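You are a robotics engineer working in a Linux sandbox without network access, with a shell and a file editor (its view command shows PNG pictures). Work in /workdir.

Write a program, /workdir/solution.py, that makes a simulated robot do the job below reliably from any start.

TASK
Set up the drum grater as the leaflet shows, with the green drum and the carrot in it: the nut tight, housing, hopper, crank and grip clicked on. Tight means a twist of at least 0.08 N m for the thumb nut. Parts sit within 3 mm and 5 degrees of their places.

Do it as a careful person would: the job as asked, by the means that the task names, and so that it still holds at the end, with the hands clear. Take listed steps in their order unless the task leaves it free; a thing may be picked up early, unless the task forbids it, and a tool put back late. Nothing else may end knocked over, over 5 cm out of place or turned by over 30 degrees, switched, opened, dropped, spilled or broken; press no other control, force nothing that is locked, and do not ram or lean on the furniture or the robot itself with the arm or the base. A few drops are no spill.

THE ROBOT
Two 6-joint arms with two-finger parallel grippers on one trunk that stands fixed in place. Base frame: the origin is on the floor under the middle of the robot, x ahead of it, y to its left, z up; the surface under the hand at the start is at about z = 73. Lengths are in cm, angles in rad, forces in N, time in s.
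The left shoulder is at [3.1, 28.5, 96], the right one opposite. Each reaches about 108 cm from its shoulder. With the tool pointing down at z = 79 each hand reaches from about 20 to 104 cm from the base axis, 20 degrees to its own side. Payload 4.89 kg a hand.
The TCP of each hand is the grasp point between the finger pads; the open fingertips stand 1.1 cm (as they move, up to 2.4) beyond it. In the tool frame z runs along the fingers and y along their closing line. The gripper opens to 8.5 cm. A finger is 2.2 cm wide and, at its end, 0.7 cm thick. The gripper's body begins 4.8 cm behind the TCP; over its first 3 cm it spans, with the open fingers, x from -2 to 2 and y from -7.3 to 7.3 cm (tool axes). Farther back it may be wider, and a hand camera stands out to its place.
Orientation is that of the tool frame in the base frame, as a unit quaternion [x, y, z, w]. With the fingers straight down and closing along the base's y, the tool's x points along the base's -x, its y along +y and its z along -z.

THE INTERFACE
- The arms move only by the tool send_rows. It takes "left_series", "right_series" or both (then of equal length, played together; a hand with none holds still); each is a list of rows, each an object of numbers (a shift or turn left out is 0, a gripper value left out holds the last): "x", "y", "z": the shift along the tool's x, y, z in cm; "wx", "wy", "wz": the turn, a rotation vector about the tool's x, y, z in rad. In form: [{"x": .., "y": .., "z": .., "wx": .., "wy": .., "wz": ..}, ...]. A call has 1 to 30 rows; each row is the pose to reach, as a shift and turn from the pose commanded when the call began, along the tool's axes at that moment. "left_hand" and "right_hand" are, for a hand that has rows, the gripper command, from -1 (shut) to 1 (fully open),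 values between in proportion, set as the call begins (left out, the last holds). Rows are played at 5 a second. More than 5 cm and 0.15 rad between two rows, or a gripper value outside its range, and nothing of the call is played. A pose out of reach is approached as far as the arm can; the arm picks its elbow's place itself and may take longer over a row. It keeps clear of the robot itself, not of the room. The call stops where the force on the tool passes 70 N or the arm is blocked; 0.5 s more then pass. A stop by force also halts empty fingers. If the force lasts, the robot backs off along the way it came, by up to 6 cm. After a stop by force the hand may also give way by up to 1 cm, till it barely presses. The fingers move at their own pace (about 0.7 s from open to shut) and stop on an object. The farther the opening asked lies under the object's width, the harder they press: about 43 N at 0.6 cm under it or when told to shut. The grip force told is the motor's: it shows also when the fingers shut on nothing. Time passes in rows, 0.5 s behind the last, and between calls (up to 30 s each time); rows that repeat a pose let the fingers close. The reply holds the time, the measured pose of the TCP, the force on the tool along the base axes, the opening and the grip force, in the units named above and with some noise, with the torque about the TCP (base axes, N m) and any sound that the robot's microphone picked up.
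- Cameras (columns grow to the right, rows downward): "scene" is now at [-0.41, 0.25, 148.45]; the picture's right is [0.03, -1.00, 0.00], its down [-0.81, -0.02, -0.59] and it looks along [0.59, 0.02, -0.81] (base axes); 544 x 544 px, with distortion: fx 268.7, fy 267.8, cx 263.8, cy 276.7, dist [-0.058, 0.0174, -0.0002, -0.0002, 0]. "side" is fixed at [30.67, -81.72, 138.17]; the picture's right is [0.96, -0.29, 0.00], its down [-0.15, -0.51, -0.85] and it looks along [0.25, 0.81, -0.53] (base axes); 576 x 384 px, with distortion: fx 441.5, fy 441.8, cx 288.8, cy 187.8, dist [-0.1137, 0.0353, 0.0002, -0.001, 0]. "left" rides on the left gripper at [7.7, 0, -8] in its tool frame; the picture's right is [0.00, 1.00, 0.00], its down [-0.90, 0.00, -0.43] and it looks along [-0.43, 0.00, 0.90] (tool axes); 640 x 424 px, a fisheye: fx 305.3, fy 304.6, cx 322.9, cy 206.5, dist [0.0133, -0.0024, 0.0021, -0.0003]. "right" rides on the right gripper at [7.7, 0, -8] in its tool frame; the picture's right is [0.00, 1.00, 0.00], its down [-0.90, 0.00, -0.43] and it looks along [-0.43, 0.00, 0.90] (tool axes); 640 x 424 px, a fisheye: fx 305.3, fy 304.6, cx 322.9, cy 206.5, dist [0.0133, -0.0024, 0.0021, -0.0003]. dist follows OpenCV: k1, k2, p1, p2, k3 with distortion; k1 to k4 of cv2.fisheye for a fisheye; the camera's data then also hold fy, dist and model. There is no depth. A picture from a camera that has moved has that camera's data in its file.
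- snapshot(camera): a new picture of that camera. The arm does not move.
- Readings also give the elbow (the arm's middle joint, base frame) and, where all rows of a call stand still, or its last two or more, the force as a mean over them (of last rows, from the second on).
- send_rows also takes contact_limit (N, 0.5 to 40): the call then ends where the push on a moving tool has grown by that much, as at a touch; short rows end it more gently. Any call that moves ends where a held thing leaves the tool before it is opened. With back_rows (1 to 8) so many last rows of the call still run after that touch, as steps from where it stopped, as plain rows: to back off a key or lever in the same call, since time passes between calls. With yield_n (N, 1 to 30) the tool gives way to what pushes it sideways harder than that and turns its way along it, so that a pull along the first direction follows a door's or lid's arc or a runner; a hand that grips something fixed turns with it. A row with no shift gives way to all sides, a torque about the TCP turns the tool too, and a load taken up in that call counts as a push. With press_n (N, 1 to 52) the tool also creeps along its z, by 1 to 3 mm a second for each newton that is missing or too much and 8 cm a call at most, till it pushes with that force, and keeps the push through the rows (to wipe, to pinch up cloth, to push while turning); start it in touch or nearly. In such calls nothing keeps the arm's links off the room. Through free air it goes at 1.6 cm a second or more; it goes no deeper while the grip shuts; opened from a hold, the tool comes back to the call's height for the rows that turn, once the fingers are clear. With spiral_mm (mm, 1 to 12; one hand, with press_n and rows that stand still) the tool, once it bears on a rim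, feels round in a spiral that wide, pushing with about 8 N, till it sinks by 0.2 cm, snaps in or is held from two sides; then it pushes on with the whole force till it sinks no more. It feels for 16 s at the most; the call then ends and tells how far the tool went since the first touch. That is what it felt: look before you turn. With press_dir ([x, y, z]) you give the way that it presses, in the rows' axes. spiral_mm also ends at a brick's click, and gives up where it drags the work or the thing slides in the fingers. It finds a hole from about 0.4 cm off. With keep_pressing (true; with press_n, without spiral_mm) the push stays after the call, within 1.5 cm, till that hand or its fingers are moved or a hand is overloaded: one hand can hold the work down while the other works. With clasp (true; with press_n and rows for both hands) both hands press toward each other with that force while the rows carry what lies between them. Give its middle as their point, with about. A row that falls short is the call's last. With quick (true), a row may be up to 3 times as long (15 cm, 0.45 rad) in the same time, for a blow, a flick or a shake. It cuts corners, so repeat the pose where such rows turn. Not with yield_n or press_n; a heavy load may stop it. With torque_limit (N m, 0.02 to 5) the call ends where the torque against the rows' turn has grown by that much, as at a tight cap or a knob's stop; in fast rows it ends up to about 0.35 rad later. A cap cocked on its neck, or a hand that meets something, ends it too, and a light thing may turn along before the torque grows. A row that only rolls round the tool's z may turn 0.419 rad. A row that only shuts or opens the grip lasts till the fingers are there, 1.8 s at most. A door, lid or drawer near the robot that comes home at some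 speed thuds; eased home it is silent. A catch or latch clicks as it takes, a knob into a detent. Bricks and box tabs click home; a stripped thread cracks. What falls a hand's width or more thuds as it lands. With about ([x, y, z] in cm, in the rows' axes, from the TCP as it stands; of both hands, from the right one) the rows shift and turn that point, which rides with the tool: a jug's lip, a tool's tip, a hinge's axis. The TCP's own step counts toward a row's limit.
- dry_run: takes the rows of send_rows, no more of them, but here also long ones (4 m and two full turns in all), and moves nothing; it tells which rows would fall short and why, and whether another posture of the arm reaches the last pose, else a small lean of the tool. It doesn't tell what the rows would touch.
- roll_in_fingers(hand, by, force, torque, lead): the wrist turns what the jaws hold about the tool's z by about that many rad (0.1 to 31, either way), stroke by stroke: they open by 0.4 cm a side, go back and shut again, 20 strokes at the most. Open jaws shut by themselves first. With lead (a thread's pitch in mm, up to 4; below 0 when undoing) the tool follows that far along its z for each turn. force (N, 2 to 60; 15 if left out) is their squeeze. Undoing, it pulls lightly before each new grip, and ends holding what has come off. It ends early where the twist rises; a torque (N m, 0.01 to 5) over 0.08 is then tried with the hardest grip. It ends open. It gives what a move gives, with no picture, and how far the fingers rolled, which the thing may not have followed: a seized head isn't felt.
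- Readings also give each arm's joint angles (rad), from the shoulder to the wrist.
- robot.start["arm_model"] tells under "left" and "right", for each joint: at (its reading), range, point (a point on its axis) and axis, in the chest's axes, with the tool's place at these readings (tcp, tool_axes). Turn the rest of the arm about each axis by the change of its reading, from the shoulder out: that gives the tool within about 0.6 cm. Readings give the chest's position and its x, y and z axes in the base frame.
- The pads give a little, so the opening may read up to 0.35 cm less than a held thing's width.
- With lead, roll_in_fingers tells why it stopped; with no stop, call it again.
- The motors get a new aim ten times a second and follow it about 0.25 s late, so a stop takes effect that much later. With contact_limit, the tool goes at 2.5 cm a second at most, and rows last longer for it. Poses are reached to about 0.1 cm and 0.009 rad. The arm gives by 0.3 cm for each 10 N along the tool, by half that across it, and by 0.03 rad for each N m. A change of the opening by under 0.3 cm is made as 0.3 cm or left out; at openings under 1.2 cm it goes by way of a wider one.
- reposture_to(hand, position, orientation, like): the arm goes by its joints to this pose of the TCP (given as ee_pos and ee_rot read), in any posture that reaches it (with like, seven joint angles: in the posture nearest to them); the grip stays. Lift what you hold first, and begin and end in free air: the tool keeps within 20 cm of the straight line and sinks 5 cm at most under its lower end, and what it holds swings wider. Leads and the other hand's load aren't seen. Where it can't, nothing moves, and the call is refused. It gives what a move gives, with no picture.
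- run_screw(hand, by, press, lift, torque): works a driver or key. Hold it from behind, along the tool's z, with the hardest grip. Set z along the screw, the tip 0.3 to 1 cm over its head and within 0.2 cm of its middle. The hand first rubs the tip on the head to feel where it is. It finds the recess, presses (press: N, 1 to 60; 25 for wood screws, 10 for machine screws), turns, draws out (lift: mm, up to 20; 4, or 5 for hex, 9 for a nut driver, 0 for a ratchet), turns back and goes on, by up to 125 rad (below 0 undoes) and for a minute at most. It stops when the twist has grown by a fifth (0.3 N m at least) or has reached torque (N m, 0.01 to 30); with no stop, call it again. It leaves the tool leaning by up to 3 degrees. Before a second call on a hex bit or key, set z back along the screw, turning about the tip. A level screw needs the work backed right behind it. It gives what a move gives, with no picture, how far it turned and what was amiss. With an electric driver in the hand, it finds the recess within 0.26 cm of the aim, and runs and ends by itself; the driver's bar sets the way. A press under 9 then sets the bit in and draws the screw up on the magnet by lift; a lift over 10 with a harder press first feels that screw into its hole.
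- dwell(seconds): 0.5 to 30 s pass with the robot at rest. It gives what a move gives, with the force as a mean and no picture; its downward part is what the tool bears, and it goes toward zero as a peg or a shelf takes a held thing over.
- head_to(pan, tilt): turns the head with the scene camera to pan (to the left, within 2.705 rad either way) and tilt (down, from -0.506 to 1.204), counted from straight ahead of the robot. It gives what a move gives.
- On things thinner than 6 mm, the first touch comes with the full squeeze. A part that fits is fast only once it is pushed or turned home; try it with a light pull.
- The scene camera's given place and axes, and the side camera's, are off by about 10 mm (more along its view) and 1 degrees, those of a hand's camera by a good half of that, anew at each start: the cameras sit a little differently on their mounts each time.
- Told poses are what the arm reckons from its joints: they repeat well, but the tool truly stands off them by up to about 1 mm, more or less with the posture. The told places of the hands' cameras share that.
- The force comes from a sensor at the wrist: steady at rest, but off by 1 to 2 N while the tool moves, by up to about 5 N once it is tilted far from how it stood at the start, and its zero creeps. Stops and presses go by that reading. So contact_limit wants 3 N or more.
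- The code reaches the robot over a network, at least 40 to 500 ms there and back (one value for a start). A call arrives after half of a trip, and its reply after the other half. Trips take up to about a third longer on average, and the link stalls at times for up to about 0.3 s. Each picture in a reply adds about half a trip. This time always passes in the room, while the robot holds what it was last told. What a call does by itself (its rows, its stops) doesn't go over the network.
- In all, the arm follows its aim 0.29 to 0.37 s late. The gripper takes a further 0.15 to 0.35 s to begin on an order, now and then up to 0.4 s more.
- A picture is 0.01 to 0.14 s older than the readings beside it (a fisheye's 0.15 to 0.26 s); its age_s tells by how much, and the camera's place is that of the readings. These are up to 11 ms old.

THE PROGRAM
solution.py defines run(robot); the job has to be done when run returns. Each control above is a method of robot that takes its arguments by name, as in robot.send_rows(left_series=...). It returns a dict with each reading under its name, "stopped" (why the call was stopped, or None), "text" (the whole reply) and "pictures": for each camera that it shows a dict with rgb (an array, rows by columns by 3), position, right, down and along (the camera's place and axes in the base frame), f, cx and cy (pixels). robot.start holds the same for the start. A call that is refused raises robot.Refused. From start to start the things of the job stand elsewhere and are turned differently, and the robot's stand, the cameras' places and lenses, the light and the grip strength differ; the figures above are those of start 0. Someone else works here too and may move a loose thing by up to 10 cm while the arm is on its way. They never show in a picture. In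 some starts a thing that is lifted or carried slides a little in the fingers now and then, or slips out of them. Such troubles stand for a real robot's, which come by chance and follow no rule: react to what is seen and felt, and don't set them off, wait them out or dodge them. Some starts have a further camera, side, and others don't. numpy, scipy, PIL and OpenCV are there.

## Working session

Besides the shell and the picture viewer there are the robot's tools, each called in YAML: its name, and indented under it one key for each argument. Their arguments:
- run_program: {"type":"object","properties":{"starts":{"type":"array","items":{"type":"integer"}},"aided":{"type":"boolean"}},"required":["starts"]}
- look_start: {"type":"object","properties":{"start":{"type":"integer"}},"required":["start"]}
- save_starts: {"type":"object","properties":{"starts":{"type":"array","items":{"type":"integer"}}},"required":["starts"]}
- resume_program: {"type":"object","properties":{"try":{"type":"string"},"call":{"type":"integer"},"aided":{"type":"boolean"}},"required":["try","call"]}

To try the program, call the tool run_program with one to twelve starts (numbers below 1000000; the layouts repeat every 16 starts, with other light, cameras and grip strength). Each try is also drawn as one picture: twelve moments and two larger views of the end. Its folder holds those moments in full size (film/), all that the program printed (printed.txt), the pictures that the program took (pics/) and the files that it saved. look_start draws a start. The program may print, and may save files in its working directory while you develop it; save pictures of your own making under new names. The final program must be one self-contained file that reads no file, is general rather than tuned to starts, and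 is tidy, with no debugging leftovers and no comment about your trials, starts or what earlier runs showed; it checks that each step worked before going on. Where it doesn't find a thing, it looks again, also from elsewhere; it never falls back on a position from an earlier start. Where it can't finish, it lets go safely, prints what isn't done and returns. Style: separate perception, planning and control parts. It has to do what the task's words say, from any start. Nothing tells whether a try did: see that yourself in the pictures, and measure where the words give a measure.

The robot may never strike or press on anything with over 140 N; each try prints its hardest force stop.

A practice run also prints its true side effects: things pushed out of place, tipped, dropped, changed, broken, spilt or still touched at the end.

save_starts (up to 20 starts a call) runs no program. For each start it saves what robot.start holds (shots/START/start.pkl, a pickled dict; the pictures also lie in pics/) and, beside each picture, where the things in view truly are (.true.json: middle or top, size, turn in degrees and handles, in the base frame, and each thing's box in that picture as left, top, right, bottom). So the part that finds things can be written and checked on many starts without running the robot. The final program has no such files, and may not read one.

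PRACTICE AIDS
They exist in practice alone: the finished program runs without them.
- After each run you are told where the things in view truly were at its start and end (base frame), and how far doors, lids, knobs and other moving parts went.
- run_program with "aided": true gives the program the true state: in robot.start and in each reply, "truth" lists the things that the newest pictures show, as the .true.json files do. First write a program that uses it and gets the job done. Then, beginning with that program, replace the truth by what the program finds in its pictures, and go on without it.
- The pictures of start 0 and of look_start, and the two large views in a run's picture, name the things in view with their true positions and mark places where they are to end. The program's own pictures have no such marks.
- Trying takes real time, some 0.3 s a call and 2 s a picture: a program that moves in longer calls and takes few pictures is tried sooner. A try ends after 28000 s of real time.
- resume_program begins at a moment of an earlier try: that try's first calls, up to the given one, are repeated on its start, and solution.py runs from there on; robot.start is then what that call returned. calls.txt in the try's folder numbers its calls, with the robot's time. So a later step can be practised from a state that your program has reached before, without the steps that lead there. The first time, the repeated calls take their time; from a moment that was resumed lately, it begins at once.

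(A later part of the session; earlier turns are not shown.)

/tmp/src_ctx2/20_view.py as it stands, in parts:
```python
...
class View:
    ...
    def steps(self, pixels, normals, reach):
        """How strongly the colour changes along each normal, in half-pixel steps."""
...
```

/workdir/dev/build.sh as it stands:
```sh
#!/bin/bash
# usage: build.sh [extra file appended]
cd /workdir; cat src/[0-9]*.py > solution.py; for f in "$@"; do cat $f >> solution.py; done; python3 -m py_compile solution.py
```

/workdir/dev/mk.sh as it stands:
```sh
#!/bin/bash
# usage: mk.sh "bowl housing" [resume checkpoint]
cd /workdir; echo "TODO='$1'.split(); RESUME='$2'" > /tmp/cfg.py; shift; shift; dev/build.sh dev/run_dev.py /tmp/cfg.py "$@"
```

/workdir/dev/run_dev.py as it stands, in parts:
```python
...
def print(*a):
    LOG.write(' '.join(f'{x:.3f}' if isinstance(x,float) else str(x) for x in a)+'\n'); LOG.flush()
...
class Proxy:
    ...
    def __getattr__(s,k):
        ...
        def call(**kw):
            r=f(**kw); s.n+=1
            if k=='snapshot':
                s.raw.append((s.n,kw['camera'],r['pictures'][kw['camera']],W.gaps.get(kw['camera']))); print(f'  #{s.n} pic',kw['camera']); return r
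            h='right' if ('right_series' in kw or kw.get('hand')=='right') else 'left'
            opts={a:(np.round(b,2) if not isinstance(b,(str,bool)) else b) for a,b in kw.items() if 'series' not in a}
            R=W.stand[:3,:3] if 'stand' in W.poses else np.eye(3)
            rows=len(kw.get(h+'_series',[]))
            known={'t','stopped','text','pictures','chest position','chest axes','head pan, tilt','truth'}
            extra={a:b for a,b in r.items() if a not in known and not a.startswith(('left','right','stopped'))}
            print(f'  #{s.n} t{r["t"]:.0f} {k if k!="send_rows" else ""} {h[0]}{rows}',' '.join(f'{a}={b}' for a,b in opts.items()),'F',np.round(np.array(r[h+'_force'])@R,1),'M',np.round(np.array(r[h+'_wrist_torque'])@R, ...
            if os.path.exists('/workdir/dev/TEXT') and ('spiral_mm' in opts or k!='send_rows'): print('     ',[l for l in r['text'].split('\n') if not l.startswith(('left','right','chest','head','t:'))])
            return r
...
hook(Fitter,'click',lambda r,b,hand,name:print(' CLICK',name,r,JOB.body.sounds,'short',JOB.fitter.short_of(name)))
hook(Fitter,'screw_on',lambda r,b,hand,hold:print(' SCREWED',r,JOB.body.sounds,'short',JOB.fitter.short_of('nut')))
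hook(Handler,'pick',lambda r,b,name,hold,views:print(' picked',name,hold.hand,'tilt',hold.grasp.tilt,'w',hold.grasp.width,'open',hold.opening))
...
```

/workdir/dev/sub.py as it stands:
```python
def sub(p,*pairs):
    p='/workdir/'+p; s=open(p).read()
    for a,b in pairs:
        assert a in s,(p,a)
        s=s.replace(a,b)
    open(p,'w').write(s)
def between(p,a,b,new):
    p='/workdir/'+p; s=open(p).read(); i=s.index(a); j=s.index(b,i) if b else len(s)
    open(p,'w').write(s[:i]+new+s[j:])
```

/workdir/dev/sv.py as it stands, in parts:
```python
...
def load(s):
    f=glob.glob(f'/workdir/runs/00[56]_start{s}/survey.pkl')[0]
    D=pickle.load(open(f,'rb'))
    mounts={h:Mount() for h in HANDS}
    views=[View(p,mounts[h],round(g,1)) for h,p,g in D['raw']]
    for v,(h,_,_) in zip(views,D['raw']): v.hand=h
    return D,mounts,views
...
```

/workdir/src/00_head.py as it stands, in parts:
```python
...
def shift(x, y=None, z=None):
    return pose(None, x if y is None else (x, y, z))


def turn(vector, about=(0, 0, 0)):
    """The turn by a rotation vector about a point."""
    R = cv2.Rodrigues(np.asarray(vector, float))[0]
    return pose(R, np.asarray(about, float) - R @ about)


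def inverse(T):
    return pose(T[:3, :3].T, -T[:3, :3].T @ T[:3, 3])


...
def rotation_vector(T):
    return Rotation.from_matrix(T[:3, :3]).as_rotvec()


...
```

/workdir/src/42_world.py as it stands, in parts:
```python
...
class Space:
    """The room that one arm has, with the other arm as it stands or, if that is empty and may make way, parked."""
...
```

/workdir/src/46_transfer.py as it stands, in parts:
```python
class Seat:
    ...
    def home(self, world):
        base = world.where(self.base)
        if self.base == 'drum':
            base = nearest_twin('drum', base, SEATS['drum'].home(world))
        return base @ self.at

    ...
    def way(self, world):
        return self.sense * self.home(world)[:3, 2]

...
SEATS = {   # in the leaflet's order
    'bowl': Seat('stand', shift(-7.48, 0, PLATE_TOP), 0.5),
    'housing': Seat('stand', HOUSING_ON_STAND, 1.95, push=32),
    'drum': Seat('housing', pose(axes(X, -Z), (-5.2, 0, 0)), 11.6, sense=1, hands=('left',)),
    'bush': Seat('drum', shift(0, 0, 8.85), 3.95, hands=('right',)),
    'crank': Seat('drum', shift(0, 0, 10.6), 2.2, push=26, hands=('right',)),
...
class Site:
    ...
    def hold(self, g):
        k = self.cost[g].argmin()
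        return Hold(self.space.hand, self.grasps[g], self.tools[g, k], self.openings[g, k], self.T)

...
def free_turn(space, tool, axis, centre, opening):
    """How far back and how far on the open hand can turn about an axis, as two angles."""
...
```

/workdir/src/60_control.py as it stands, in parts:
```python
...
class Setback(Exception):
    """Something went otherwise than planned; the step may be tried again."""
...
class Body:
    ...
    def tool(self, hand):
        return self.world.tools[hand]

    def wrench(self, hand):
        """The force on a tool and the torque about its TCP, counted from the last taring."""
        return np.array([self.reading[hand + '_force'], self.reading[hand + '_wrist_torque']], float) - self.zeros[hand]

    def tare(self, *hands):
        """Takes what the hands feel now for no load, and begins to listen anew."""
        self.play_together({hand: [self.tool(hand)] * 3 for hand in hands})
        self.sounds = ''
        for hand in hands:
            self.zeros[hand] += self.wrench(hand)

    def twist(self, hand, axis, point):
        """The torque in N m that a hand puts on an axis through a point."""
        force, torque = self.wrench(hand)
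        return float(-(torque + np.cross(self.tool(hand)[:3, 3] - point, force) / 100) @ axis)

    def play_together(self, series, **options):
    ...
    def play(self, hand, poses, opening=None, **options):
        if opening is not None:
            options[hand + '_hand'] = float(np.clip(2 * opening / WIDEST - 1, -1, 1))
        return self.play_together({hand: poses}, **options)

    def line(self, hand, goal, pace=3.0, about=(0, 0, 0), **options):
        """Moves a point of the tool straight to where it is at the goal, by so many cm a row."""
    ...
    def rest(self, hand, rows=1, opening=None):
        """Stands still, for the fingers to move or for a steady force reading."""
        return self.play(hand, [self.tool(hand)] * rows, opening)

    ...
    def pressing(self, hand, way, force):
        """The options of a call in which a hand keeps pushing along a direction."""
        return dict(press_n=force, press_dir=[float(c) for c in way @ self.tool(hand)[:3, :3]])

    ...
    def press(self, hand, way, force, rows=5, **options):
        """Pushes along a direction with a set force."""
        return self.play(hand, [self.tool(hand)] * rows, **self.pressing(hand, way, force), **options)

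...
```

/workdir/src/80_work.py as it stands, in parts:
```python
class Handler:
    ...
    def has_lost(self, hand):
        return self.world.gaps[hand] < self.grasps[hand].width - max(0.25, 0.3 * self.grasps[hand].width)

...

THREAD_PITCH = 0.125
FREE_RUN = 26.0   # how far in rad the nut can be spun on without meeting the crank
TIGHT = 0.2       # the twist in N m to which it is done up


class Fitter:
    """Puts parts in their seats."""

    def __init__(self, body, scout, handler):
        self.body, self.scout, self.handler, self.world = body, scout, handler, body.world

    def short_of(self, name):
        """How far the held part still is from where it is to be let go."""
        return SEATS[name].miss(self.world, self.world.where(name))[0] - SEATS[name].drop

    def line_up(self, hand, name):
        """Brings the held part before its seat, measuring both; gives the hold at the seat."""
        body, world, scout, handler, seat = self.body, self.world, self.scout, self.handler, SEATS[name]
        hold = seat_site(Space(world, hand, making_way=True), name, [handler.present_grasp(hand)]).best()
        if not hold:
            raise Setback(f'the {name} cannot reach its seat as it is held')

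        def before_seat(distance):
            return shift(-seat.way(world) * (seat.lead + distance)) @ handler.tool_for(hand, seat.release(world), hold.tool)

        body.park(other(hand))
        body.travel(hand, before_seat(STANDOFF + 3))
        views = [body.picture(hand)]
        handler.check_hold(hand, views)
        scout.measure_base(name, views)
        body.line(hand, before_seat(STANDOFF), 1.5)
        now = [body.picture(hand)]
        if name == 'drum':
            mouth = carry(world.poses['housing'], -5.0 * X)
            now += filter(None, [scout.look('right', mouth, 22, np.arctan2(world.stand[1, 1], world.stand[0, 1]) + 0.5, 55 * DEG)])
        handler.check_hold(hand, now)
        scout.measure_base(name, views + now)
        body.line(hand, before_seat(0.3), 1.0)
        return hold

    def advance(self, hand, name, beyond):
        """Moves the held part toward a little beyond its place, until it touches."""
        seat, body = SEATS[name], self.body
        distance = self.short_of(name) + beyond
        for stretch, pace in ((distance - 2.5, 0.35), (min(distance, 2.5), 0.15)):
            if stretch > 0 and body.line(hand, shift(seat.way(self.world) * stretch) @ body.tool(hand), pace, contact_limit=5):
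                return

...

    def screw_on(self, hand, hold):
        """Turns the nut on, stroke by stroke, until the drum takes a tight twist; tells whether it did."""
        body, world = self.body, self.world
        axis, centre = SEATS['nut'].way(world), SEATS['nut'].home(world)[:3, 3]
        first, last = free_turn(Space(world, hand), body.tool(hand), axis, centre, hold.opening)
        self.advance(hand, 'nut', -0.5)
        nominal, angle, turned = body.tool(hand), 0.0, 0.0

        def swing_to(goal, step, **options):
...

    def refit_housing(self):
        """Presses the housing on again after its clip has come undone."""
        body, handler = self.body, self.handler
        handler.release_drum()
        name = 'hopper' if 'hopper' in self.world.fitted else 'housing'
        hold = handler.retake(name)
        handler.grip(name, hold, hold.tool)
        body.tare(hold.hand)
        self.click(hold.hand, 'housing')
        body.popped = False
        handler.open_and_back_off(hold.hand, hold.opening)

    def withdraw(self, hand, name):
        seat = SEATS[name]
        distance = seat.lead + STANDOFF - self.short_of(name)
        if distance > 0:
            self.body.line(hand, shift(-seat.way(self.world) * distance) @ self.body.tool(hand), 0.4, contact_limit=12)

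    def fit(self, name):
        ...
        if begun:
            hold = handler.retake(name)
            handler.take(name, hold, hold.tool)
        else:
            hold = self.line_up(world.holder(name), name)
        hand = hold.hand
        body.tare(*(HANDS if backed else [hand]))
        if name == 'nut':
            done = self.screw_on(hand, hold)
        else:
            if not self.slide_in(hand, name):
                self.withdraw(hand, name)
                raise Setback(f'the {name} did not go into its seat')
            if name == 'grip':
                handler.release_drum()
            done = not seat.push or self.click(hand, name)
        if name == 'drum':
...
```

```bash
cd /workdir; ls runs; grep -n "== " runs/012_start3/log.txt | head; awk '/== nut/{f=1} f' runs/012_start3/log.txt | sed -n '18,75p' | cut -c1-260
```

```text
002_start1
003_start1
004_start1
005_start0
005_start5
006_start1
006_start11
006_start12
006_start13
006_start14
006_start15
006_start2
006_start3
006_start4
006_start6
006_start8
007_start1
007_start3
008_start3
009_start3
010_start3
011_start3
012_start3
1:== bush after call 117 real 0 cpu 1
48:== crank after call 144 real 104 cpu 9
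97:== nut after call 172 real 220 cpu 13
  #185 t392  r21  F [-3.  -2.4  1.7] M [ 0.14 -0.28 -0.26] gap 2.760 P    
  #186 pic right
 held nut im26 q 0.72 moved [-0.01 -0.01 -0.04] [-0.  -0.   0.1] at [12.18 -0.01 12.02]
 stand stand im27 q 0.70 moved [ 0.01 -0.01 -0.07] [ 0. -0. -0.] at [ 0.05  0.   -0.05]
 fitted housing im27 q 0.78 moved [ 0.01 -0.   -0.01] [-0.1 -0.1  0. ] at [-0.43 -0.01 12.15]
 fitted drum im27 q 0.25 moved [-0.01  0.02  0.02] [-0.2 -0.2 -0.1] at [-5.63  0.03 12.14]
  #187 t395  r4  F [-2.4 -3.   1.4] M [ 0.14 -0.26 -0.36] gap 2.760 P    
  #188 pic right
 held nut im28 q 0.73 moved [ 0.17 -0.16 -0.01] [ 0.  -0.6  1.1] at [ 9.29 -0.3  12.21]
 stand stand im29 q 0.67 moved [-0.03  0.   -0.01] [ 0. -0.  0.] at [ 0.02  0.01 -0.06]
 fitted housing im29 q 0.75 moved [ 0.01 -0.    0.01] [-0.  0. -0.] at [-0.45 -0.01 12.15]
 fitted drum im29 q 0.00 moved [0. 0. 0.] [0. 0. 0.] at [-5.65  0.03 12.14]
  #189 t397  r3  F [-2.5 -2.   1.7] M [ 0.14 -0.29 -0.23] gap 2.760 P    
  #190 t398  r3  F [-2.5 -2.7  1.6] M [ 0.13 -0.27 -0.32] gap 2.760 P    
  #191 t400  r7 contact_limit=5 F [-2.1 -3.2  1.2] M [ 0.14 -0.43 -0.17] gap 2.760 P [ 9.61  0.08 12.13] LF [-1.1  1.2 -0.1] [-0.06  0.03  0.05] LP [-5.7   0.   12.78] stopped in row 6 (right hand): TOUCH 
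 advanced nut short 0.912
  #192 t407  r29 press_n=5 press_dir=[ 0.02 -0.01  1.  ] F [ 3.  -2.  -1.3] M [ 0.15 -0.31 -0.24] gap 2.760 P [ 9.43 -0.08 12.26] LF [-4.2 -0.   1.2] [-0.06 -0.08 -0.09] LP [-5.77  0.   12.8 ]  
  #193 t409  r5 press_n=5 press_dir=[ 0.01 -0.01  1.  ] F [ 5. -2.  1.] M [ 0.16 -0.25 -0.47] gap 2.760 P [ 9.42 -0.01 12.16] LF [-4.  -0.3  1.3] [-0.11  0.12  0.06] LP [-5.77 -0.02 12.78]  
  #194 t410  r1 right_hand=0.04 F [-2.4 -2.6  1.5] M [ 0.15 -0.25 -0.3 ] gap 4.440 P [ 9.12 -0.05 12.25] LF [-0.1  0.1 -0.3] [-0.    0.07  0.  ] LP [-5.66 -0.01 12.79]  
  #195 t414  r14 quick=True F [-2.6 -2.3  1.5] M [ 0.14 -0.23 -0.26] gap 4.440 P [ 9.15  0.02 12.22] LF [-0.1  0.3  0.3] [-0.04  0.1  -0.01] LP [-5.67  0.   12.79]  
  #196 t415  r1 right_hand=-1.0 F [-2.7 -2.2  1.7] M [ 0.13 -0.28 -0.27] gap 2.760 P [ 9.16  0.02 12.2 ] LF [-0.1  0.2 -0.1] [-0.01  0.09  0.01] LP [-5.67  0.   12.79]  
  #197 t419  r15 quick=True torque_limit=0.3 F [-2.6 -1.1  1.6] M [ 0.16 -0.21 -0.25] gap 2.760 P [ 9.09 -0.03 12.19] LF [-0.7 -1.1  1.4] [-0.04 -0.18 -0.15] LP [-5.66 -0.04 12.8 ]  
  #198 t421  r1 right_hand=0.04 F [-2.7 -2.1  1.8] M [ 0.15 -0.27 -0.21] gap 4.440 P [ 9.09 -0.03 12.2 ] LF [-0.7 -0.3  1.6] [-0.04 -0.05 -0.06] LP [-5.67 -0.03 12.81]  
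  #199 t424  r14 quick=True F [-2.8 -2.5  2.1] M [ 0.15 -0.3  -0.29] gap 4.440 P [ 9.03  0.   12.29] LF [-0.7 -0.1  1.7] [ 0.   -0.02 -0.03] LP [-5.67 -0.02 12.81]  
  #200 t426  r1 right_hand=-1.0 F [-2.5 -0.7  1.7] M [ 0.15 -0.26 -0.27] gap 2.800 P [ 9.05  0.01 12.28] LF [-0.4 -0.8  1.4] [-0.04  0.   -0.11] LP [-5.66 -0.04 12.8 ]  
  #201 t430  r15 quick=True torque_limit=0.3 F [-3.7  0.2  3.4] M [ 0.17 -0.27 -0.43] gap 2.800 P [ 8.93 -0.03 12.26] LF [-0.8 -1.3  1.8] [-0.04  0.01 -0.01] LP [-5.66 -0.04 12.8 ]  
  #202 t431  r1 right_hand=0.04 F [-3.  -2.8  1.5] M [ 0.15 -0.25 -0.32] gap 4.480 P [ 8.93 -0.06 12.25] LF [-0.5 -0.1  1.1] [ 0.   -0.03 -0.02] LP [-5.66 -0.03 12.79]  
  #203 t434  r14 quick=True F [-2.8 -1.9  1.6] M [ 0.14 -0.24 -0.22] gap 4.480 P [ 8.95 -0.01 12.19] LF [-0.4 -0.1  1.1] [ 0.02 -0.01 -0.  ] LP [-5.66 -0.02 12.79]  
  #204 t436  r1 right_hand=-1.0 F [-2.1 -1.7  2.1] M [ 0.13 -0.33 -0.29] gap 2.800 P [ 8.96  0.   12.19] LF [-0.3 -0.   1.2] [-0.04  0.02 -0.04] LP [-5.66 -0.03 12.79]  
  #205 t440  r14 quick=True torque_limit=0.3 F [-3.3 -0.2  2. ] M [ 0.16 -0.21 -0.45] gap 2.800 P [ 8.82 -0.02 12.22] LF [ 0.6 -1.4 -0.2] [-0.01 -0.    0.04] LP [-5.66 -0.04 12.8 ]  
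  #206 t441  r1 right_hand=0.04 F [-3.2 -1.9  1.5] M [ 0.14 -0.25 -0.18] gap 4.480 P [ 8.82 -0.01 12.21] LF [-0.1  0.3  0.4] [0.01 0.05 0.02] LP [-5.67 -0.01 12.82]  
  #207 t445  r14 quick=True F [-2.1 -1.9  0.9] M [ 0.14 -0.17 -0.19] gap 4.480 P [ 8.81 -0.02 12.23] LF [ 0.2  0.2 -0.3] [-0.    0.07  0.02] LP [-5.67 -0.02 12.81]  
  #208 t447  r1 right_hand=-1.0 F [-2.4 -1.4  1.4] M [ 0.14 -0.25 -0.28] gap 2.800 P [ 8.82 -0.01 12.23] LF [-0.2 -0.7 -0.1] [ 0.02  0.04 -0.04] LP [-5.67 -0.03 12.81]  
  #209 t454  r30 torque_limit=0.2 F [-3.  -1.8  3. ] M [ 0.16 -0.24 -0.22] gap 2.800 P [ 8.73 -0.1  12.13] LF [ 0.1 -0.6  0.2] [ 0.04  0.02 -0.03] LP [-5.68 -0.02 12.8 ]  
  #210 t457  r10 torque_limit=0.2 F [-2.4 -1.2  2.3] M [ 0.14 -0.33 -0.32] gap 2.800 P [ 8.72 -0.06 12.22] LF [ 0.1 -1.2 -0.1] [ 0.05 -0.01 -0.07] LP [-5.68 -0.02 12.8 ]  
  #211 t458  r1 right_hand=0.04 F [-2.1 -2.1  1.6] M [ 0.15 -0.25 -0.22] gap 4.480 P [ 8.72 -0.05 12.21] LF [-0.4  0.1  0.1] [ 0.03 -0.    0.05] LP [-5.69  0.   12.8 ]  
  #212 t462  r14 quick=True F [-3.1 -2.   1.8] M [ 0.13 -0.29 -0.21] gap 4.480 P [ 8.7  -0.04 12.28] LF [-0.3 -0.2 -0.1] [0.04 0.   0.04] LP [-5.69 -0.01 12.81]  
  #213 t464  r1 right_hand=-1.0 F [-2.3 -1.   1.6] M [ 0.14 -0.26 -0.32] gap 2.800 P [ 8.72 -0.03 12.27] LF [-0.8 -1.  -0.2] [-0.01 -0.02 -0.06] LP [-5.69 -0.02 12.8 ]  
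  #214 t471  r30 torque_limit=0.2 F [-3.2 -1.8  3.1] M [ 0.16 -0.21 -0.16] gap 2.800 P [ 8.64 -0.12 12.16] LF [ 0.  -0.1  0.2] [0.02 0.06 0.02] LP [-5.68 -0.01 12.79]  
  #215 t474  r10 torque_limit=0.2 F [-3.5 -1.   2.6] M [ 0.17 -0.25 -0.28] gap 2.800 P [ 8.62 -0.1  12.25] LF [ 0.4 -0.5 -0.5] [-0.03  0.08 -0.12] LP [-5.68 -0.03 12.8 ]  
  #216 t475  r1 right_hand=0.04 F [-2.8 -2.   2.1] M [ 0.15 -0.32 -0.22] gap 4.480 P [ 8.62 -0.09 12.25] LF [-0.4  0.3  0. ] [-0.01  0.03  0.01] LP [-5.69  0.   12.8 ]  
  #217 t479  r14 quick=True F [-3.  -2.   1.7] M [ 0.14 -0.26 -0.22] gap 4.480 P [ 8.6   0.04 12.14] LF [-0.3 -0.4 -0.1] [ 0.06  0.   -0.01] LP [-5.69 -0.01 12.8 ]  
  #218 t481  r1 right_hand=-1.0 F [-2.6 -3.2  2.8] M [ 0.15 -0.33 -0.24] gap 2.760 P [ 8.61  0.03 12.14] LF [-0.6 -0.1 -0.1] [0.08 0.01 0.03] LP [-5.69  0.   12.81]  
  #219 t488  r30 torque_limit=0.2 F [-2.7 -1.4  2.7] M [ 0.18 -0.01 -0.25] gap 2.760 P [ 8.52 -0.14 12.15] LF [-0.5 -0.1 -0.5] [ 0.01 -0.13 -0.05] LP [-5.69  0.   12.78]  
  #220 t490  r10 torque_limit=0.2 F [-2.3 -1.   1.7] M [ 0.   -0.19 -0.23] gap 2.720 P [ 8.55 -0.08 12.24] LF [-0.8 -1.1 -0. ] [ 0.19 -0.12 -0.04] LP [-5.68 -0.02 12.81] stopped in row 9 (right hand): the torque grew by the amount asked 
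  #221 t492  l3  F [-0.5 -0.1 -0.3] M [ 0.18 -0.06 -0.  ] gap 5.640 P    
  #222 t493  r3 torque_limit=0.2 F [-2.4 -1.3  1.4] M [ 0.03 -0.23 -0.24] gap 2.720 P [ 8.55 -0.03 12.24] LF [0.2 0.1 1.2] [ 0.2  -0.04 -0.01] LP [-5.68 -0.05 12.82] stopped in row 3 (right hand): the torque grew by the amount asked 
  #223 t494  l3  F [-0.2 -0.2  0.7] M [ 0.11 -0.06  0.01] gap 5.640 P    
  #224 t496  r1 right_hand=0.04 F [-2.9 -2.1  1.6] M [ 0.14 -0.25 -0.22] gap 4.400 P [ 8.55 -0.03 12.24] LF [0.  0.1 0.8] [ 0.06 -0.01 -0.  ] LP [-5.68 -0.05 12.82]  
  #225 t499  r14 quick=True F [-3.  -2.7  1.6] M [ 0.13 -0.24 -0.32] gap 4.400 P [ 8.52 -0.02 12.26] LF [-0.2 -0.   1. ] [ 0.05 -0.03  0.01] LP [-5.68 -0.05 12.82]  
  #226 t501  r1 right_hand=-1.0 F [-2.8 -1.7  2.1] M [ 0.13 -0.32 -0.29] gap 2.760 P [ 8.53  0.   12.23] LF [-0.3 -0.3  1.2] [ 0.06 -0.01 -0.05] LP [-5.69 -0.05 12.82]  
  #227 t502  r30 torque_limit=0.2 F [-3.3 -2.6  1.8] M [-0.01 -0.24 -0.36] gap 2.760 P [ 8.54  0.03 12.21] LF [0.  0.2 0.6] [ 0.19  0.03 -0.07] LP [-5.68 -0.06 12.82] stopped in row 3 (right hand): the torque grew by the amount asked 
  #228 t504  l3  F [-0.2 -0.2  0.4] M [ 0.16 -0.09  0.01] gap 5.640 P    
  #229 t505  r30 torque_limit=0.2 F [-2.6 -2.5  1.8] M [-0.01 -0.21 -0.3 ] gap 2.760 P [ 8.54  0.05 12.18] LF [-0.2 -0.   0.5] [ 0.15 -0.07 -0.02] LP [-5.67 -0.05 12.83] stopped in row 3 (right hand): the torque grew by the amount asked 
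  #230 t506  l3  F [ 0.  -0.   0.4] M [ 0.13 -0.04 -0.04] gap 5.640 P    
  #231 t507  r30 torque_limit=0.2 F [-2.6 -2.2  1.2] M [ 0.   -0.23 -0.27] gap 2.800 P [ 8.53  0.08 12.17] LF [-0.1 -0.1  0.2] [ 0.18 -0.04  0.02] LP [-5.68 -0.04 12.84] stopped in row 3 (right hand): the torque grew by the amount asked 
  #232 t509  l3  F [-0.1  0.5  0. ] M [0.15 0.07 0.01] gap 5.640 P    
  #233 t510  r30 torque_limit=0.2 F [-2.6 -1.8  2.2] M [-0.01 -0.24 -0.33] gap 2.760 P [ 8.54  0.14 12.18] LF [ 0.2 -0.5  0.6] [0.27 0.04 0.04] LP [-5.69 -0.04 12.86] stopped in row 3 (right hand): the torque grew by the amount asked 
```

```bash
cd /workdir; cat src/20_view.py src/24_fit.py
```

```text
# ---------------------------------------------------------------- perception

MOUNT = pose(axes([-0.4295, 0, 0.9031], Y), [7.695, 0, -7.93])   # a hand's camera in its tool frame


class Mount:
    """Where a camera truly sits, relative to the place that is told for it."""

    def __init__(self):
        self.error = np.eye(4)


class View:
    """One picture, with the geometry of its camera."""

    def __init__(self, picture, mount, gap=None):
        self.rgb = np.asarray(picture['rgb'], np.uint8)
        self.told = pose(axes(picture['along'], np.asarray(picture['right'], float)), picture['position'])
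        self.mount = mount
        self.focal = np.array([picture['f'], picture.get('fy', picture['f'])], float)
        self.middle = np.array([picture['cx'], picture['cy']], float)
        self.dist = np.concatenate([np.ravel(picture.get('dist', [])), np.zeros(5)])
        self.fisheye = picture.get('model') == 'fisheye'
        self.smooth = cv2.GaussianBlur(self.rgb.astype(np.float32), (0, 0), 0.7)
        self.usable = np.zeros(self.rgb.shape[:2], np.uint8)
        self.usable[3:-3, 3:-3] = 1
        self.white = np.ones(3, np.float32) * np.percentile(self.smooth.mean(axis=2), 75)
        self._edge_maps, self._colour_maps = {}, None
        if gap is not None:
            self._mask_gripper(gap)

    def _mask_gripper(self, gap):
        rows, columns = np.indices(self.usable.shape)
        covered = (np.hypot(columns - self.middle[0], rows - self.middle[1]) > 1.06 * self.focal[0]).astype(np.uint8)
        lattice = np.array(list(itertools.product((-1, 0, 1), repeat=3)), float)
        to_camera = inverse(MOUNT @ self.mount.error)
        for T, size in gripper_boxes(gap)[:9]:
            outline = cv2.convexHull(np.round(self.pixels(carry(to_camera @ T, lattice * size))).astype(np.int32))
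            cv2.fillConvexPoly(covered, outline, 1)
        self.usable[cv2.dilate(covered, np.ones((5, 5), np.uint8)) > 0] = 0

    @property
    def camera(self):
        return self.told @ self.mount.error

    @property
    def tool(self):
        return self.told @ inverse(MOUNT)

    def pixels(self, local):
        """Where points given in the camera's frame show; those behind it fall far outside."""
        k = self.dist
        depth = np.maximum(local[..., 2:], 1e-3)
        flat = local[..., :2] / depth
        r2 = np.minimum(np.sum(flat * flat, axis=-1, keepdims=True), 1e6 if self.fisheye else 3.0)
        if self.fisheye:
            r = np.sqrt(r2) + 1e-9
            a = np.arctan(r)
            a2 = a * a
            flat = flat * (a / r * (1 + a2 * (k[0] + a2 * (k[1] + a2 * (k[2] + a2 * k[3])))))
        else:
            flat = flat * (1 + r2 * (k[0] + r2 * (k[1] + r2 * k[4])))
        return flat * self.focal + self.middle

    def project(self, points):
        return self.pixels(carry(inverse(self.camera), points))

    def shows(self, pixels):
        height, width = self.usable.shape
        columns = np.clip(np.round(pixels[..., 0]), 0, width - 1).astype(int)
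        rows = np.clip(np.round(pixels[..., 1]), 0, height - 1).astype(int)
        return self.usable[rows, columns] > 0

    def steps(self, pixels, normals, reach):
        """How strongly the colour changes along each normal, in half-pixel steps."""
        offsets = np.arange(-reach - 0.5, reach + 0.75, 0.5)
        along = normals[:, ::-1] * [1, -1]
        lines = pixels[:, None] + offsets[None, :, None] * normals[:, None]
        profile = 0
        for side in (-1.2, 0, 1.2):
            where = (lines + side * along[:, None]).astype(np.float32)
            profile = profile + cv2.remap(self.smooth, where, None, cv2.INTER_LINEAR, borderMode=cv2.BORDER_REPLICATE)
        return offsets[1:-1], np.linalg.norm(profile[:, 2:] - profile[:, :-2], axis=2) / 3

    def balance(self, points):
        """Takes the colour of the grey board, seen at these points, for white."""
        pixels = self.project(points)
        pixels = np.round(pixels[self.shows(pixels)]).astype(int)
        colours = self.smooth[pixels[:, 1], pixels[:, 0]]
        colours = colours[(np.ptp(colours, axis=1) < 0.35 * colours.max(axis=1)) & (colours.max(axis=1) > 50)]
        if len(colours) >= 12:
            self.white, self._colour_maps = np.median(colours, axis=0), None

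    def colour_maps(self):
        """For each colour of the parts, how well each pixel has it (0 to 1)."""
        if self._colour_maps is None:
            hue, saturation, value = cv2.split(cv2.cvtColor((self.smooth / self.white).astype(np.float32), cv2.COLOR_RGB2HSV))
            hue = (hue + 60) % 360 - 60

            def band(x, *corners):
                return np.interp(x, corners, (0, 1, 1, 0)).astype(np.float32)

            lit = band(value, 0.08, 0.16, 9, 10)
            self._colour_maps = np.stack([
                band(hue, -25, -15, 9, 15) * band(saturation, 0.25, 0.42, 2, 3) * lit,
                band(hue, 75, 95, 165, 185) * band(saturation, 0.15, 0.3, 2, 3) * lit,
                band(hue, 33, 40, 60, 70) * band(saturation, 0.5, 0.65, 2, 3) * lit,
                band(hue, 8, 14, 36, 44) * band(saturation, 0.55, 0.7, 2, 3) * lit,
                band(value, -2, -1, 0.42, 0.62) * band(saturation * value, -2, -1, 0.09, 0.16),
                band(hue, 12, 20, 42, 52) * band(saturation, 0.2, 0.32, 0.7, 0.82) * lit,
                band(saturation, -2, -1, 0.22, 0.34) * band(value, 0.25, 0.42, 9, 10),
                np.ones_like(hue)])
        return self._colour_maps

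    def edge_maps(self, spread):
        """For eight directions, how clearly an edge of that direction runs within some pixels."""
        if spread not in self._edge_maps:
            image = cv2.GaussianBlur(self.smooth, (0, 0), 0.6)
            gx, gy = (cv2.Sobel(image, cv2.CV_32F, *order, scale=1 / 8) for order in ((1, 0), (0, 1)))
            xx, xy, yy = (cv2.GaussianBlur(np.sum(a * b, axis=2), (0, 0), 0.7) for a, b in ((gx, gx), (gx, gy), (gy, gy)))
            energy = xx + yy
            window = np.ones((2 * spread + 1,) * 2, np.uint8)
            maps = []
            for a in np.arange(8) * np.pi / 8:
                aligned = np.maximum(0, -((xx - yy) * np.cos(2 * a) + 2 * xy * np.sin(2 * a)) / (energy + 1e-6))
                found = cv2.dilate((aligned ** 2 * energy / (energy + 6.0 ** 2) * self.usable).astype(np.float32), window)
                found = cv2.blur(found, (spread | 1,) * 2)
                clutter = cv2.blur(found, (8 * spread + 9,) * 2)
                maps.append(np.where(self.usable > 0, np.clip(found - 0.6 * clutter, 0, 1), 0.2))
            self._edge_maps[spread] = (np.stack(maps) * 255).astype(np.uint8)
        return self._edge_maps[spread]


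class Trace:
    """The edges of a shape at a pose in one view, and the picture's edges near them."""

    def __init__(self, shape, T, view, reach, blockers=()):
        camera = view.camera
        self.index, self.weights = shape.seen_edges(carry(inverse(T), camera[:3, 3]))
        self.points = carry(T, shape.edge_points[self.index])
        keep = view.shows(view.project(self.points))
        for other, where in blockers:
            back = inverse(where)
            keep[keep] = ~other.hides(carry(back, camera[:3, 3]), carry(back, self.points[keep]))
        self.share = self.weights[keep].sum() / max(self.weights.sum(), 1e-9)
        self.index, self.weights, self.points = self.index[keep], self.weights[keep], self.points[keep]
        self.local = carry(inverse(camera), self.points)
        self.pixels = view.pixels(self.local)
        motion = np.stack([view.pixels(self.local + 1e-3 * d) - self.pixels for d in (X, Y, Z)], axis=2) / 1e-3
        ways = shape.edge_ways[self.index] @ (camera[:3, :3].T @ T[:3, :3]).T
        tangents = np.einsum('ijk,ik->ij', motion, ways)
        size = np.linalg.norm(tangents, axis=1) + 1e-9
        self.normals = tangents[:, ::-1] * [1, -1] / size[:, None]
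        self.weights = self.weights * np.minimum(1, size / np.linalg.norm(motion[:, 0], axis=1))
        self.slopes = np.einsum('ij,ijk->ik', self.normals, motion)
        self.gaps = self.strength = np.zeros((len(self.index), 1))
        if len(self.index):
            offsets, steps = view.steps(self.pixels, self.normals, reach)
            before, here, after = steps[:, :-2], steps[:, 1:-1], steps[:, 2:]
            peak = (here >= before) & (here > after)
            self.gaps = offsets[1:-1] + 0.25 * (after - before) / np.maximum(2 * here - before - after, 1e-6) * peak
            self.strength = peak * here ** 2 / (here ** 2 + 8.0 ** 2)

    def match(self, blur):
        """For each point the distance to its likeliest edge in pixels, and how well that fits."""
        fit = self.strength * np.exp(-0.5 * (self.gaps / blur) ** 2)
        best = fit.argmax(axis=1)
        rows = np.arange(len(fit))
        return self.gaps[rows, best], fit[rows, best]


def stiffness(shifts, turns, R=np.eye(3)):
    """The weight of a pose that is known within these spreads along and about the axes of R."""
    W = np.zeros((6, 6))
    W[:3, :3] = R @ np.diag(np.ones(3) / np.square(shifts)) @ R.T
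    W[3:, 3:] = R @ np.diag(np.ones(3) / np.square(turns)) @ R.T
    return W


LOOSE = stiffness(3.0, 1.0)
COARSE, FINE = (5, 4, 3, 2.5, 2, 1.5, 1.2, 1, 1), (2.5, 2, 1.5, 1.2, 1, 1)


def offset(T, goal, point):
    """The shift of a point of the part, and the turn, that take pose T to the goal."""
    return np.concatenate([carry(goal, point) - carry(T, point), rotation_vector(goal @ inverse(T))])


def refine(shape, T, views, blurs=COARSE, prior=LOOSE, blockers=(), expected=None, calibrate=False, pivot=None):
    """Moves a pose until the shape's edges lie on the edges in the views.

    The prior draws it to the expected pose. With calibrate, the cameras' mounts are fitted too."""
    expected = T if expected is None else expected
    pivot = shape.centre if pivot is None else pivot
    mounts = list({id(v.mount): v.mount for v in views}.values()) if calibrate else []
    size = 6 + 6 * len(mounts)
    for blur in blurs:
        centre = carry(T, pivot)
        H, g = np.zeros((size, size)), np.zeros(size)
        H[:6, :6], g[:6] = prior + stiffness(1.0, 0.3), prior @ offset(T, expected, pivot)
        for i, mount in enumerate(mounts):
            at = slice(6 + 6 * i, 12 + 6 * i)
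            H[at, at] = stiffness((0.35, 0.35, 1.0), 0.008)
            g[at] = H[at, at] @ offset(mount.error, np.eye(4), np.zeros(3))
        for view in views:
            trace = Trace(shape, T, view, int(2.5 * blur + 1), blockers)
            gaps, fit = trace.match(blur)
            slopes = trace.slopes @ view.camera[:3, :3].T
            J = np.zeros((len(gaps), size))
            J[:, :6] = np.hstack([slopes, np.cross(trace.points - centre, slopes)])
            if calibrate:
                first = 6 + 6 * mounts.index(view.mount)
                J[:, first:first + 6] = -np.hstack([trace.slopes, np.cross(trace.local, trace.slopes)])
            weights = trace.weights * fit / (2.5 * blur) ** 2
            H += J.T @ (J * weights[:, None])
            g += J.T @ (weights * gaps)
        step = np.linalg.solve(H, g)
        T = shift(step[:3]) @ turn(step[3:6], centre) @ T
        for i, mount in enumerate(mounts):
            mount.error = mount.error @ shift(step[6 + 6 * i:9 + 6 * i]) @ turn(step[9 + 6 * i:12 + 6 * i])
    return T


def quality(shape, T, views, blockers=()):
    """How well the views bear a pose out, from 0 to about 0.8; a true one gets 0.45 or more."""
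    total, count = 0.0, 0.0
    for view in views:
        trace = Trace(shape, T, view, 3, blockers)
        if trace.share < 0.12:
            continue
        edges = np.average(trace.match(1.0)[1], weights=trace.weights + 1e-9)
        eye = view.camera[:3, 3]
        faces = shape.seen_faces(carry(inverse(T), eye))
        points = carry(T, shape.face_points[faces])
        keep = view.shows(view.project(points))
        for blocker, where in blockers:
            keep[keep] = ~blocker.hides(carry(inverse(where), eye), carry(inverse(where), points[keep]))
        columns, rows = np.round(view.project(points[keep])).astype(int).T
        colours = shape.face_colours[faces[keep]]
        agree = view.colour_maps()[colours, rows, columns][colours != ANY]
        colour = (agree.sum() + 2) / (len(agree) + 2)
        total += trace.share * edges * min(1.0, colour / 0.8)
        count += trace.share
    return total / max(count, min(0.3 * len(views), 0.8), 1e-9)


def best_views(views, point, count):
    """The nearest views that show a point."""
    seen = [v for v in views if v.shows(v.project(point + 1.5 * np.array([X, -X, Y, -Y, 0 * X]))).sum() >= 3]
    return sorted(seen, key=lambda v: np.linalg.norm(v.camera[:3, 3] - point))[:count]


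def search(shape, views, rotations, middles, offsets, step):
    """Scores for the shape in each rotation, with its middle at that one of middles plus each offset."""
    scores = np.zeros((len(rotations), len(offsets)), np.float32)
    middle = middles.mean(axis=0)
    for view in views:
        eye = view.camera[:3, 3]
        towards = np.einsum('kji,kj->ki', rotations, eye - middles)
        sketches = [shape.sketch(d) for d in (towards @ DIRECTIONS.T).argmax(axis=1)]
        edges, faces = (np.array(column) for column in zip(*sketches))

        def seen_at(points):
            return view.project((points - shape.centre) @ rotations.transpose(0, 2, 1) + middles[:, None])

        height, width = view.usable.shape
        moves = np.round(view.project(middle + offsets) - view.project(middle)).astype(np.int32)

        def gather(maps, layers, pixels):
            pixels = np.round(np.clip(pixels, 0, [width - 1, height - 1])).astype(np.int32)
            starts = (layers.astype(np.int32) * height + pixels[..., 1]) * width + pixels[..., 0]
            total = np.zeros(scores.shape, np.float32)
            for column in starts.T:
                total += maps.take(column[:, None] + (moves[:, 1] * width + moves[:, 0]), mode='clip')
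            return total / starts.shape[1]

        pixels = seen_at(shape.edge_points[edges])
        ways = seen_at(shape.edge_points[edges] + 0.01 * shape.edge_ways[edges]) - pixels
        bins = np.round(np.arctan2(ways[..., 1], ways[..., 0]) / (np.pi / 8)).astype(int) % 8
        spread = 0.5 * step * view.focal[0] / np.linalg.norm(eye - middle)
        maps = view.edge_maps(min((1, 2, 4, 7), key=lambda s: abs(s - spread)))
        colour = gather(view.colour_maps(), shape.face_colours[faces], seen_at(shape.face_points[faces]))
        scores += gather(maps, bins, pixels) / 255 * np.minimum(1, 0.1 + colour)
    return scores / len(views)


def grid_step(shape):
    return float(np.clip(0.13 * shape.radius, 0.35, 1.5))


def attitudes(name, anyhow=False):
    """The rotations in which a part may lie: at rest with any heading, or propped up anyhow."""
    shape = SHAPES[name]
    fine = min(1.3 * grid_step(shape) / shape.radius, 20 * DEG)
    ups = RESTS[name]
    if anyhow:
        ups = sphere(int(4 * np.pi / (1.3 * fine) ** 2))
        if shape.folds == ROUND:
            ups = [np.array([np.sin(a), 0, np.cos(a)]) for a in np.linspace(0, np.pi, int(np.pi / fine) + 1)]
        elif shape.folds > 1:
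            ups = ups[np.abs(np.arctan2(ups[:, 1], ups[:, 0])) <= np.pi / shape.folds]
    rotations = []
    for up in ups:
        sweep = 2 * np.pi / (shape.folds if abs(up[2]) > 0.999 else 1)
        level = turn(swing(up, Z) if up[2] > -0.999 else X * np.pi)[:3, :3]
        rotations += [turn(Z * a)[:3, :3] @ level for a in np.arange(0, sweep, fine * (1.3 if anyhow else 1))]
    return np.array(rotations)


def alike(name, A, B, distance, angle):
    """Whether two poses put a part in the same place, apart from turns that leave it looking the same."""
    shape = SHAPES[name]
    if np.linalg.norm(carry(A, shape.centre) - carry(B, shape.centre)) > distance:
        return False
    return apart(A, nearest_twin(name, B, A))[1] < angle


def roll_to(T, like):
    """The turn about its own z axis that brings a pose nearest to another."""
    R = T[:3, :3].T @ like[:3, :3]
    return float(np.arctan2(R[1, 0] - R[0, 1], R[0, 0] + R[1, 1]))


def nearest_twin(name, T, like):
    """Of the poses that look like T, the one that is turned least from another pose."""
    folds, angle = SHAPES[name].folds, roll_to(T, like)
    return T @ turn(Z * (angle if folds == ROUND else np.round(angle * folds / (2 * np.pi)) * 2 * np.pi / folds))


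def candidates(name, views, spots, tile, levels, anyhow=False, count=6):
    """The likeliest poses of a part on square tiles around the spots; levels gives the ground at a spot."""
    shape, rotations = SHAPES[name], attitudes(name, anyhow)
    step = grid_step(shape)
    line = np.arange(-tile / 2, tile / 2, step) + step / 2
    offsets = np.array([(x, y, 0) for x in line for y in line])
    rise = -((shape.corners - shape.centre) @ rotations[:, 2].T).min(axis=0)
    colour = shape.face_colours.min()
    found = []
    for spot in spots:
        heights = levels(spot)
        near = best_views(views, np.array([*spot, heights[0] + np.median(rise)]), 3)
        if not near or not worth_searching(near[0], colour, np.array([*spot, heights[0] + 1]), tile + shape.radius):
            continue
        for height in heights + ([heights[0] + RESTING_ON[name]] if name in RESTING_ON else []):
            middles = np.column_stack([np.tile(spot, (len(rise), 1)), height + rise])
            scores = search(shape, near, rotations, middles, offsets, step)
            for k in np.argsort(-scores.max(axis=1))[:4]:
                middle = middles[k] + offsets[scores[k].argmax()]
                found.append((scores[k].max(), height, pose(rotations[k], middle - rotations[k] @ shape.centre)))
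    kept = []
    for _, height, T in sorted(found, key=lambda f: -f[0])[:30 * count]:
        if len(kept) < count and not any(h == height and alike(name, T, K, 1.0 + step, 28 * DEG) for h, K in kept):
            kept.append((height, T))
    return [T for _, T in kept]


def worth_searching(view, colour, point, size):
    """Whether anything of this colour shows around a point."""
    column, row = view.project(point)
    reach = 0.7 * size * view.focal[0] / np.linalg.norm(view.camera[:3, 3] - point)
    patch = view.colour_maps()[colour, max(0, int(row - reach)):max(0, int(row + reach)) + 1,
                               max(0, int(column - reach)):max(0, int(column + reach)) + 1]
    return patch.sum() > 12


def settle(name, guesses, views, blockers=(), prior=LOOSE):
    """Refines each guess; gives (quality, pose), the best first."""
    shape, results = SHAPES[name], []
    for T in guesses:
        near = best_views(views, carry(T, shape.centre), 4)
        around = in_the_way(blockers, near, carry(T, shape.centre), shape.radius)
        T = refine(shape, T, near, COARSE, prior, around)
        results.append((quality(shape, T, near, around), T))
    return sorted(results, key=lambda r: -r[0])


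def in_the_way(blockers, views, point, radius):
    """The blockers that come near a line of sight to a point."""
    def near(shape, T, eye):
        centre = carry(T, shape.centre)
        share = np.clip((centre - eye) @ (point - eye) / np.sum((point - eye) ** 2), 0, 1)
        return np.linalg.norm(eye + share * (point - eye) - centre) < shape.radius + radius

    return [(shape, T) for shape, T in blockers if any(near(shape, T, v.camera[:3, 3]) for v in views)]


def board_points(board):
    grid = np.array(list(itertools.product(np.linspace(-0.95, 0.95, 30), np.linspace(-0.9, 0.9, 14), (0,))))
    return carry(board, grid * [*BOARD_HALF, 0] + [*BOARD_MIDDLE, 0])
```

```bash
cd /workdir
cat > /tmp/e.py <<'E'
exec(open('/workdir/dev/sub.py').read())
between('src/80_work.py','THREAD_PITCH = 0.125','class Fitter','''THREAD_PITCH = 0.125
FREE_RUN = 26.0   # how far in rad a nut that has just caught can be spun on without meeting the crank
TIGHT = 0.2       # the twist in N m to which it is done up


class Screwing:
    """The strokes of a hand that holds the nut at the shaft."""

    def __init__(self, body, hold):
        world, seat = body.world, SEATS['nut']
        self.body, self.hand, self.opening = body, hold.hand, hold.opening
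        self.axis, self.centre, self.nominal = seat.way(world), seat.home(world)[:3, 3], body.tool(hold.hand)
        self.first, self.last = free_turn(Space(world, self.hand), self.nominal, self.axis, self.centre, self.opening)

    @property
    def angle(self):
        middle = (self.first + self.last) / 2
        return middle + rotation_vector(self.body.tool(self.hand) @ inverse(turn(self.axis * middle) @ self.nominal)) @ self.axis

    def swing_to(self, goal, step, **options):
        """Turns the hand to an angle, going forward with the thread; gives the reason if it was stopped."""
        begun = self.angle
        angles = np.linspace(begun, goal, 2 + int(abs(goal - begun) / step))[1:]
        depths = ((self.body.tool(self.hand) - self.nominal)[:3, 3] @ self.axis
                  + THREAD_PITCH / (2 * np.pi) * np.maximum(angles - begun, 0))
        return self.body.play(self.hand, [shift(self.axis * d) @ turn(self.axis * a, self.centre) @ self.nominal
                                          for a, d in zip(angles, depths)], **options)

    def catch(self):
        """Presses the nut on the thread while turning it; tells whether it then holds against a light pull."""
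        body, hand = self.body, self.hand
        for _ in range(2):
            self.swing_to(max(self.first, self.last - 4.0), 0.14)
            self.swing_to(self.last, 0.14, **body.pressing(hand, self.axis, 5))
            body.press(hand, self.axis, 1, 4)
            if body.line(hand, shift(-0.5 * self.axis) @ body.tool(hand), 0.07, contact_limit=4):
                body.press(hand, self.axis, 1, 4)
                return True
            body.line(hand, shift(0.6 * self.axis) @ body.tool(hand), 0.15, contact_limit=4)
        return False

    def new_grip(self):
        self.body.rest(self.hand, 1, self.opening)
        self.swing_to(self.first, 0.4, quick=True)
        self.body.rest(self.hand, 3, 0)
        self.body.zero(self.hand)

    def twist(self):
        self.body.rest(self.hand, 4)
        return abs(self.body.twist(self.hand, self.axis, self.centre))

    def tighten(self, free_run, has_lost):
        """Turns the nut on, quickly while it is sure to run free; tells whether it came to take a tight twist."""
        turned = 0.0
        while turned < 2.5 * FREE_RUN:
            if self.angle > self.last - 0.15:
                self.new_grip()
                if has_lost(self.hand):
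                    return False
            begun = self.angle
            if turned + self.last - begun < free_run:
                stopped = self.swing_to(self.last, 0.4, quick=True, torque_limit=1.5 * TIGHT)
            else:
                stopped = self.swing_to(self.last, 0.14, torque_limit=TIGHT)
            if stopped and self.twist() > 0.6 * TIGHT:
                return True
            turned += max(self.angle - begun, 0.5) + 4 * bool(stopped)
        return False


''')
between('src/80_work.py','    def screw_on(self','    def refit_housing','''    def screw_on(self, hold, begun):
        """Screws the held nut on, which may be on the thread already; tells whether it got tight."""
        if not begun:
            self.advance(hold.hand, 'nut', -0.5)
        screwing = Screwing(self.body, hold)
        if not begun and not screwing.catch():
            self.withdraw(hold.hand, 'nut')
            raise Setback('the nut did not catch the thread')
        return screwing.tighten(0 if begun else FREE_RUN - 4, self.handler.has_lost)

''')
sub('src/80_work.py',('self.screw_on(hand, hold)','self.screw_on(hold, begun)'))
sub('src/60_control.py',('''        for hand in hands:
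            self.zeros[hand] += self.wrench(hand)
''','''        for hand in hands:
            self.zero(hand)
'''),('''    def tare(self, *hands):
        """Takes what the hands feel now for no load, and begins to listen anew."""
''','''    def zero(self, hand):
        """Takes what a hand felt last for no load."""
        self.zeros[hand] += self.wrench(hand)

    def tare(self, *hands):
        """Rests to learn what the hands feel without a load, and begins to listen anew."""
'''),('''        """The torque in N m that a hand puts on an axis through a point."""
        force, torque = self.wrench(hand)
        return float(-(torque + np.cross(self.tool(hand)[:3, 3] - point, force) / 100) @ axis)
''','''        """The torque in N m that a hand feels about an axis through a point."""
        force, torque = self.wrench(hand)
        return float((torque + np.cross(self.tool(hand)[:3, 3] - point, force) / 100) @ axis)
'''))
sub('dev/run_dev.py',('''            r=f(**kw); s.n+=1
''','''            if time.time()-T0>CAP: raise TimeoutError('cap')
            r=f(**kw); s.n+=1
'''),('CUR={}','CUR={}; CAP=2600'),("lambda r,b,hand,hold:print(' SCREWED'","lambda r,b,hold,begun:print(' SCREWED'"))
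E
python3 /tmp/e.py; grep -n "clasp" runs/012_start3/log.txt | head -3 | cut -c1-260; grep -n "^  #19[01] \|^  #16[0-9] " runs/012_start3/log.txt | cut -c1-220; ls runs/012_start3 | head -20
```

```text
83:  #165 t347  r7 press_n=26.0 clasp=True F [22.5 -3.4  1.2] M [ 0.08 -0.45 -0.2 ] gap 1.960 P [ 7.71 -0.01 12.44] LF [-27.3  -1.4   3. ] [0.08 0.19 0.02] LP [-5.68  0.08 12.81]  {'heard': 'snap'}
84:  #166 t349  r6 press_n=1.5 clasp=True F [-0.2 -2.5  1.4] M [ 0.11 -0.5  -0.33] gap 1.960 P [ 7.71 -0.09 12.42] LF [-3.1  0.5  0.8] [0.1  0.12 0.1 ] LP [-5.71 -0.02 12.78]  
72:  #160 pic right
77:  #161 t338  r3  F [-2.5 -2.1  1.4] M [ 0.16 -0.29 -0.22] gap 1.960 P    
78:  #162 t340  r3  F [-3.  -2.6  1.7] M [ 0.16 -0.33 -0.28] gap 1.960 P    
79:  #163 t341  r2 contact_limit=5 F [-2.6 -2.3  1.5] M [ 0.17 -0.3  -0.26] gap 1.960 P [ 9.99 -0.14 12.41] LF [-3.3  0.9  0.8] [-0.08  0.01 -0.04] LP [-5.83  0.01 12.8 ]  
80:  #164 t345  r18 contact_limit=5 F [-2.1 -2.1  2.1] M [ 0.17 -0.41 -0.24] gap 1.960 P [ 7.81 -0.11 12.4 ] LF [-1.2  0.4  0.7] [-0.06  0.06  0.01] LP [-5.87 -0.02 12.8 ] stopped in row 18 (right hand): TOUCH 
83:  #165 t347  r7 press_n=26.0 clasp=True F [22.5 -3.4  1.2] M [ 0.08 -0.45 -0.2 ] gap 1.960 P [ 7.71 -0.01 12.44] LF [-27.3  -1.4   3. ] [0.08 0.19 0.02] LP [-5.68  0.08 12.81]  {'heard': 'snap'}
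84:  #166 t349  r6 press_n=1.5 clasp=True F [-0.2 -2.5  1.4] M [ 0.11 -0.5  -0.33] gap 1.960 P [ 7.71 -0.09 12.42] LF [-3.1  0.5  0.8] [0.1  0.12 0.1 ] LP [-5.71 -0.02 12.78]  
86:  #167 t351  r2 right_hand=-0.16 F [-2.8 -2.   2. ] M [ 0.16 -0.34 -0.21] gap 3.600 P [ 7.48 -0.08 12.42] LF [-3.   0.7  0.4] [0.07 0.13 0.09] LP [-5.71 -0.01 12.78]  
87:  #168 t353  r5  F [-2.6 -1.4  1. ] M [ 0.14 -0.21 -0.14] gap 3.600 P    
88:  #169 t359  r25  F [-1.  -0.3  1.2] M [-0.   -0.15 -0.08] gap 3.600 P    
127:  #190 t398  r3  F [-2.5 -2.7  1.6] M [ 0.13 -0.27 -0.32] gap 2.760 P    
128:  #191 t400  r7 contact_limit=5 F [-2.1 -3.2  1.2] M [ 0.14 -0.43 -0.17] gap 2.760 P [ 9.61  0.08 12.13] LF [-1.1  1.2 -0.1] [-0.06  0.03  0.05] LP [-5.7   0.   12.78] stopped in row 6 (right hand): TOUCH 
calls.txt
ck_bush.pkl
ck_crank.pkl
ck_nut.pkl
film
film.png
log.txt
ov0.png
pics
printed.txt
raw.pkl
solution.py
```

```bash
cd /workdir
cat > /tmp/e.py <<'E'
exec(open('/workdir/dev/sub.py').read())
sub('src/80_work.py',('''        self.body.rest(self.hand, 4)
        return abs(self.body.twist(self.hand, self.axis, self.centre))
''','''        """The steady twist against turning on."""
        self.body.rest(self.hand, 4)
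        return -self.body.twist(self.hand, self.axis, self.centre)

    def snug(self):
        """Turns on in small steps; tells whether the twist rose to a tight one."""
        for _ in range(8):
            self.swing_to(self.angle + 0.04, 0.02)
            if self.twist() > TIGHT:
                return True
        return False
'''),('''            if stopped and self.twist() > 0.6 * TIGHT:
                return True
            turned += max(self.angle - begun, 0.5) + 4 * bool(stopped)
''','''            if stopped and self.snug():
                return True
            turned += max(self.angle - begun, 0.5) + 8 * bool(stopped)
'''))
E
python3 /tmp/e.py; dev/mk.sh "bush crank nut grip hopper carrot pusher" /workdir/runs/007_start3/ck_end.pkl
```

```text
(no output)
```

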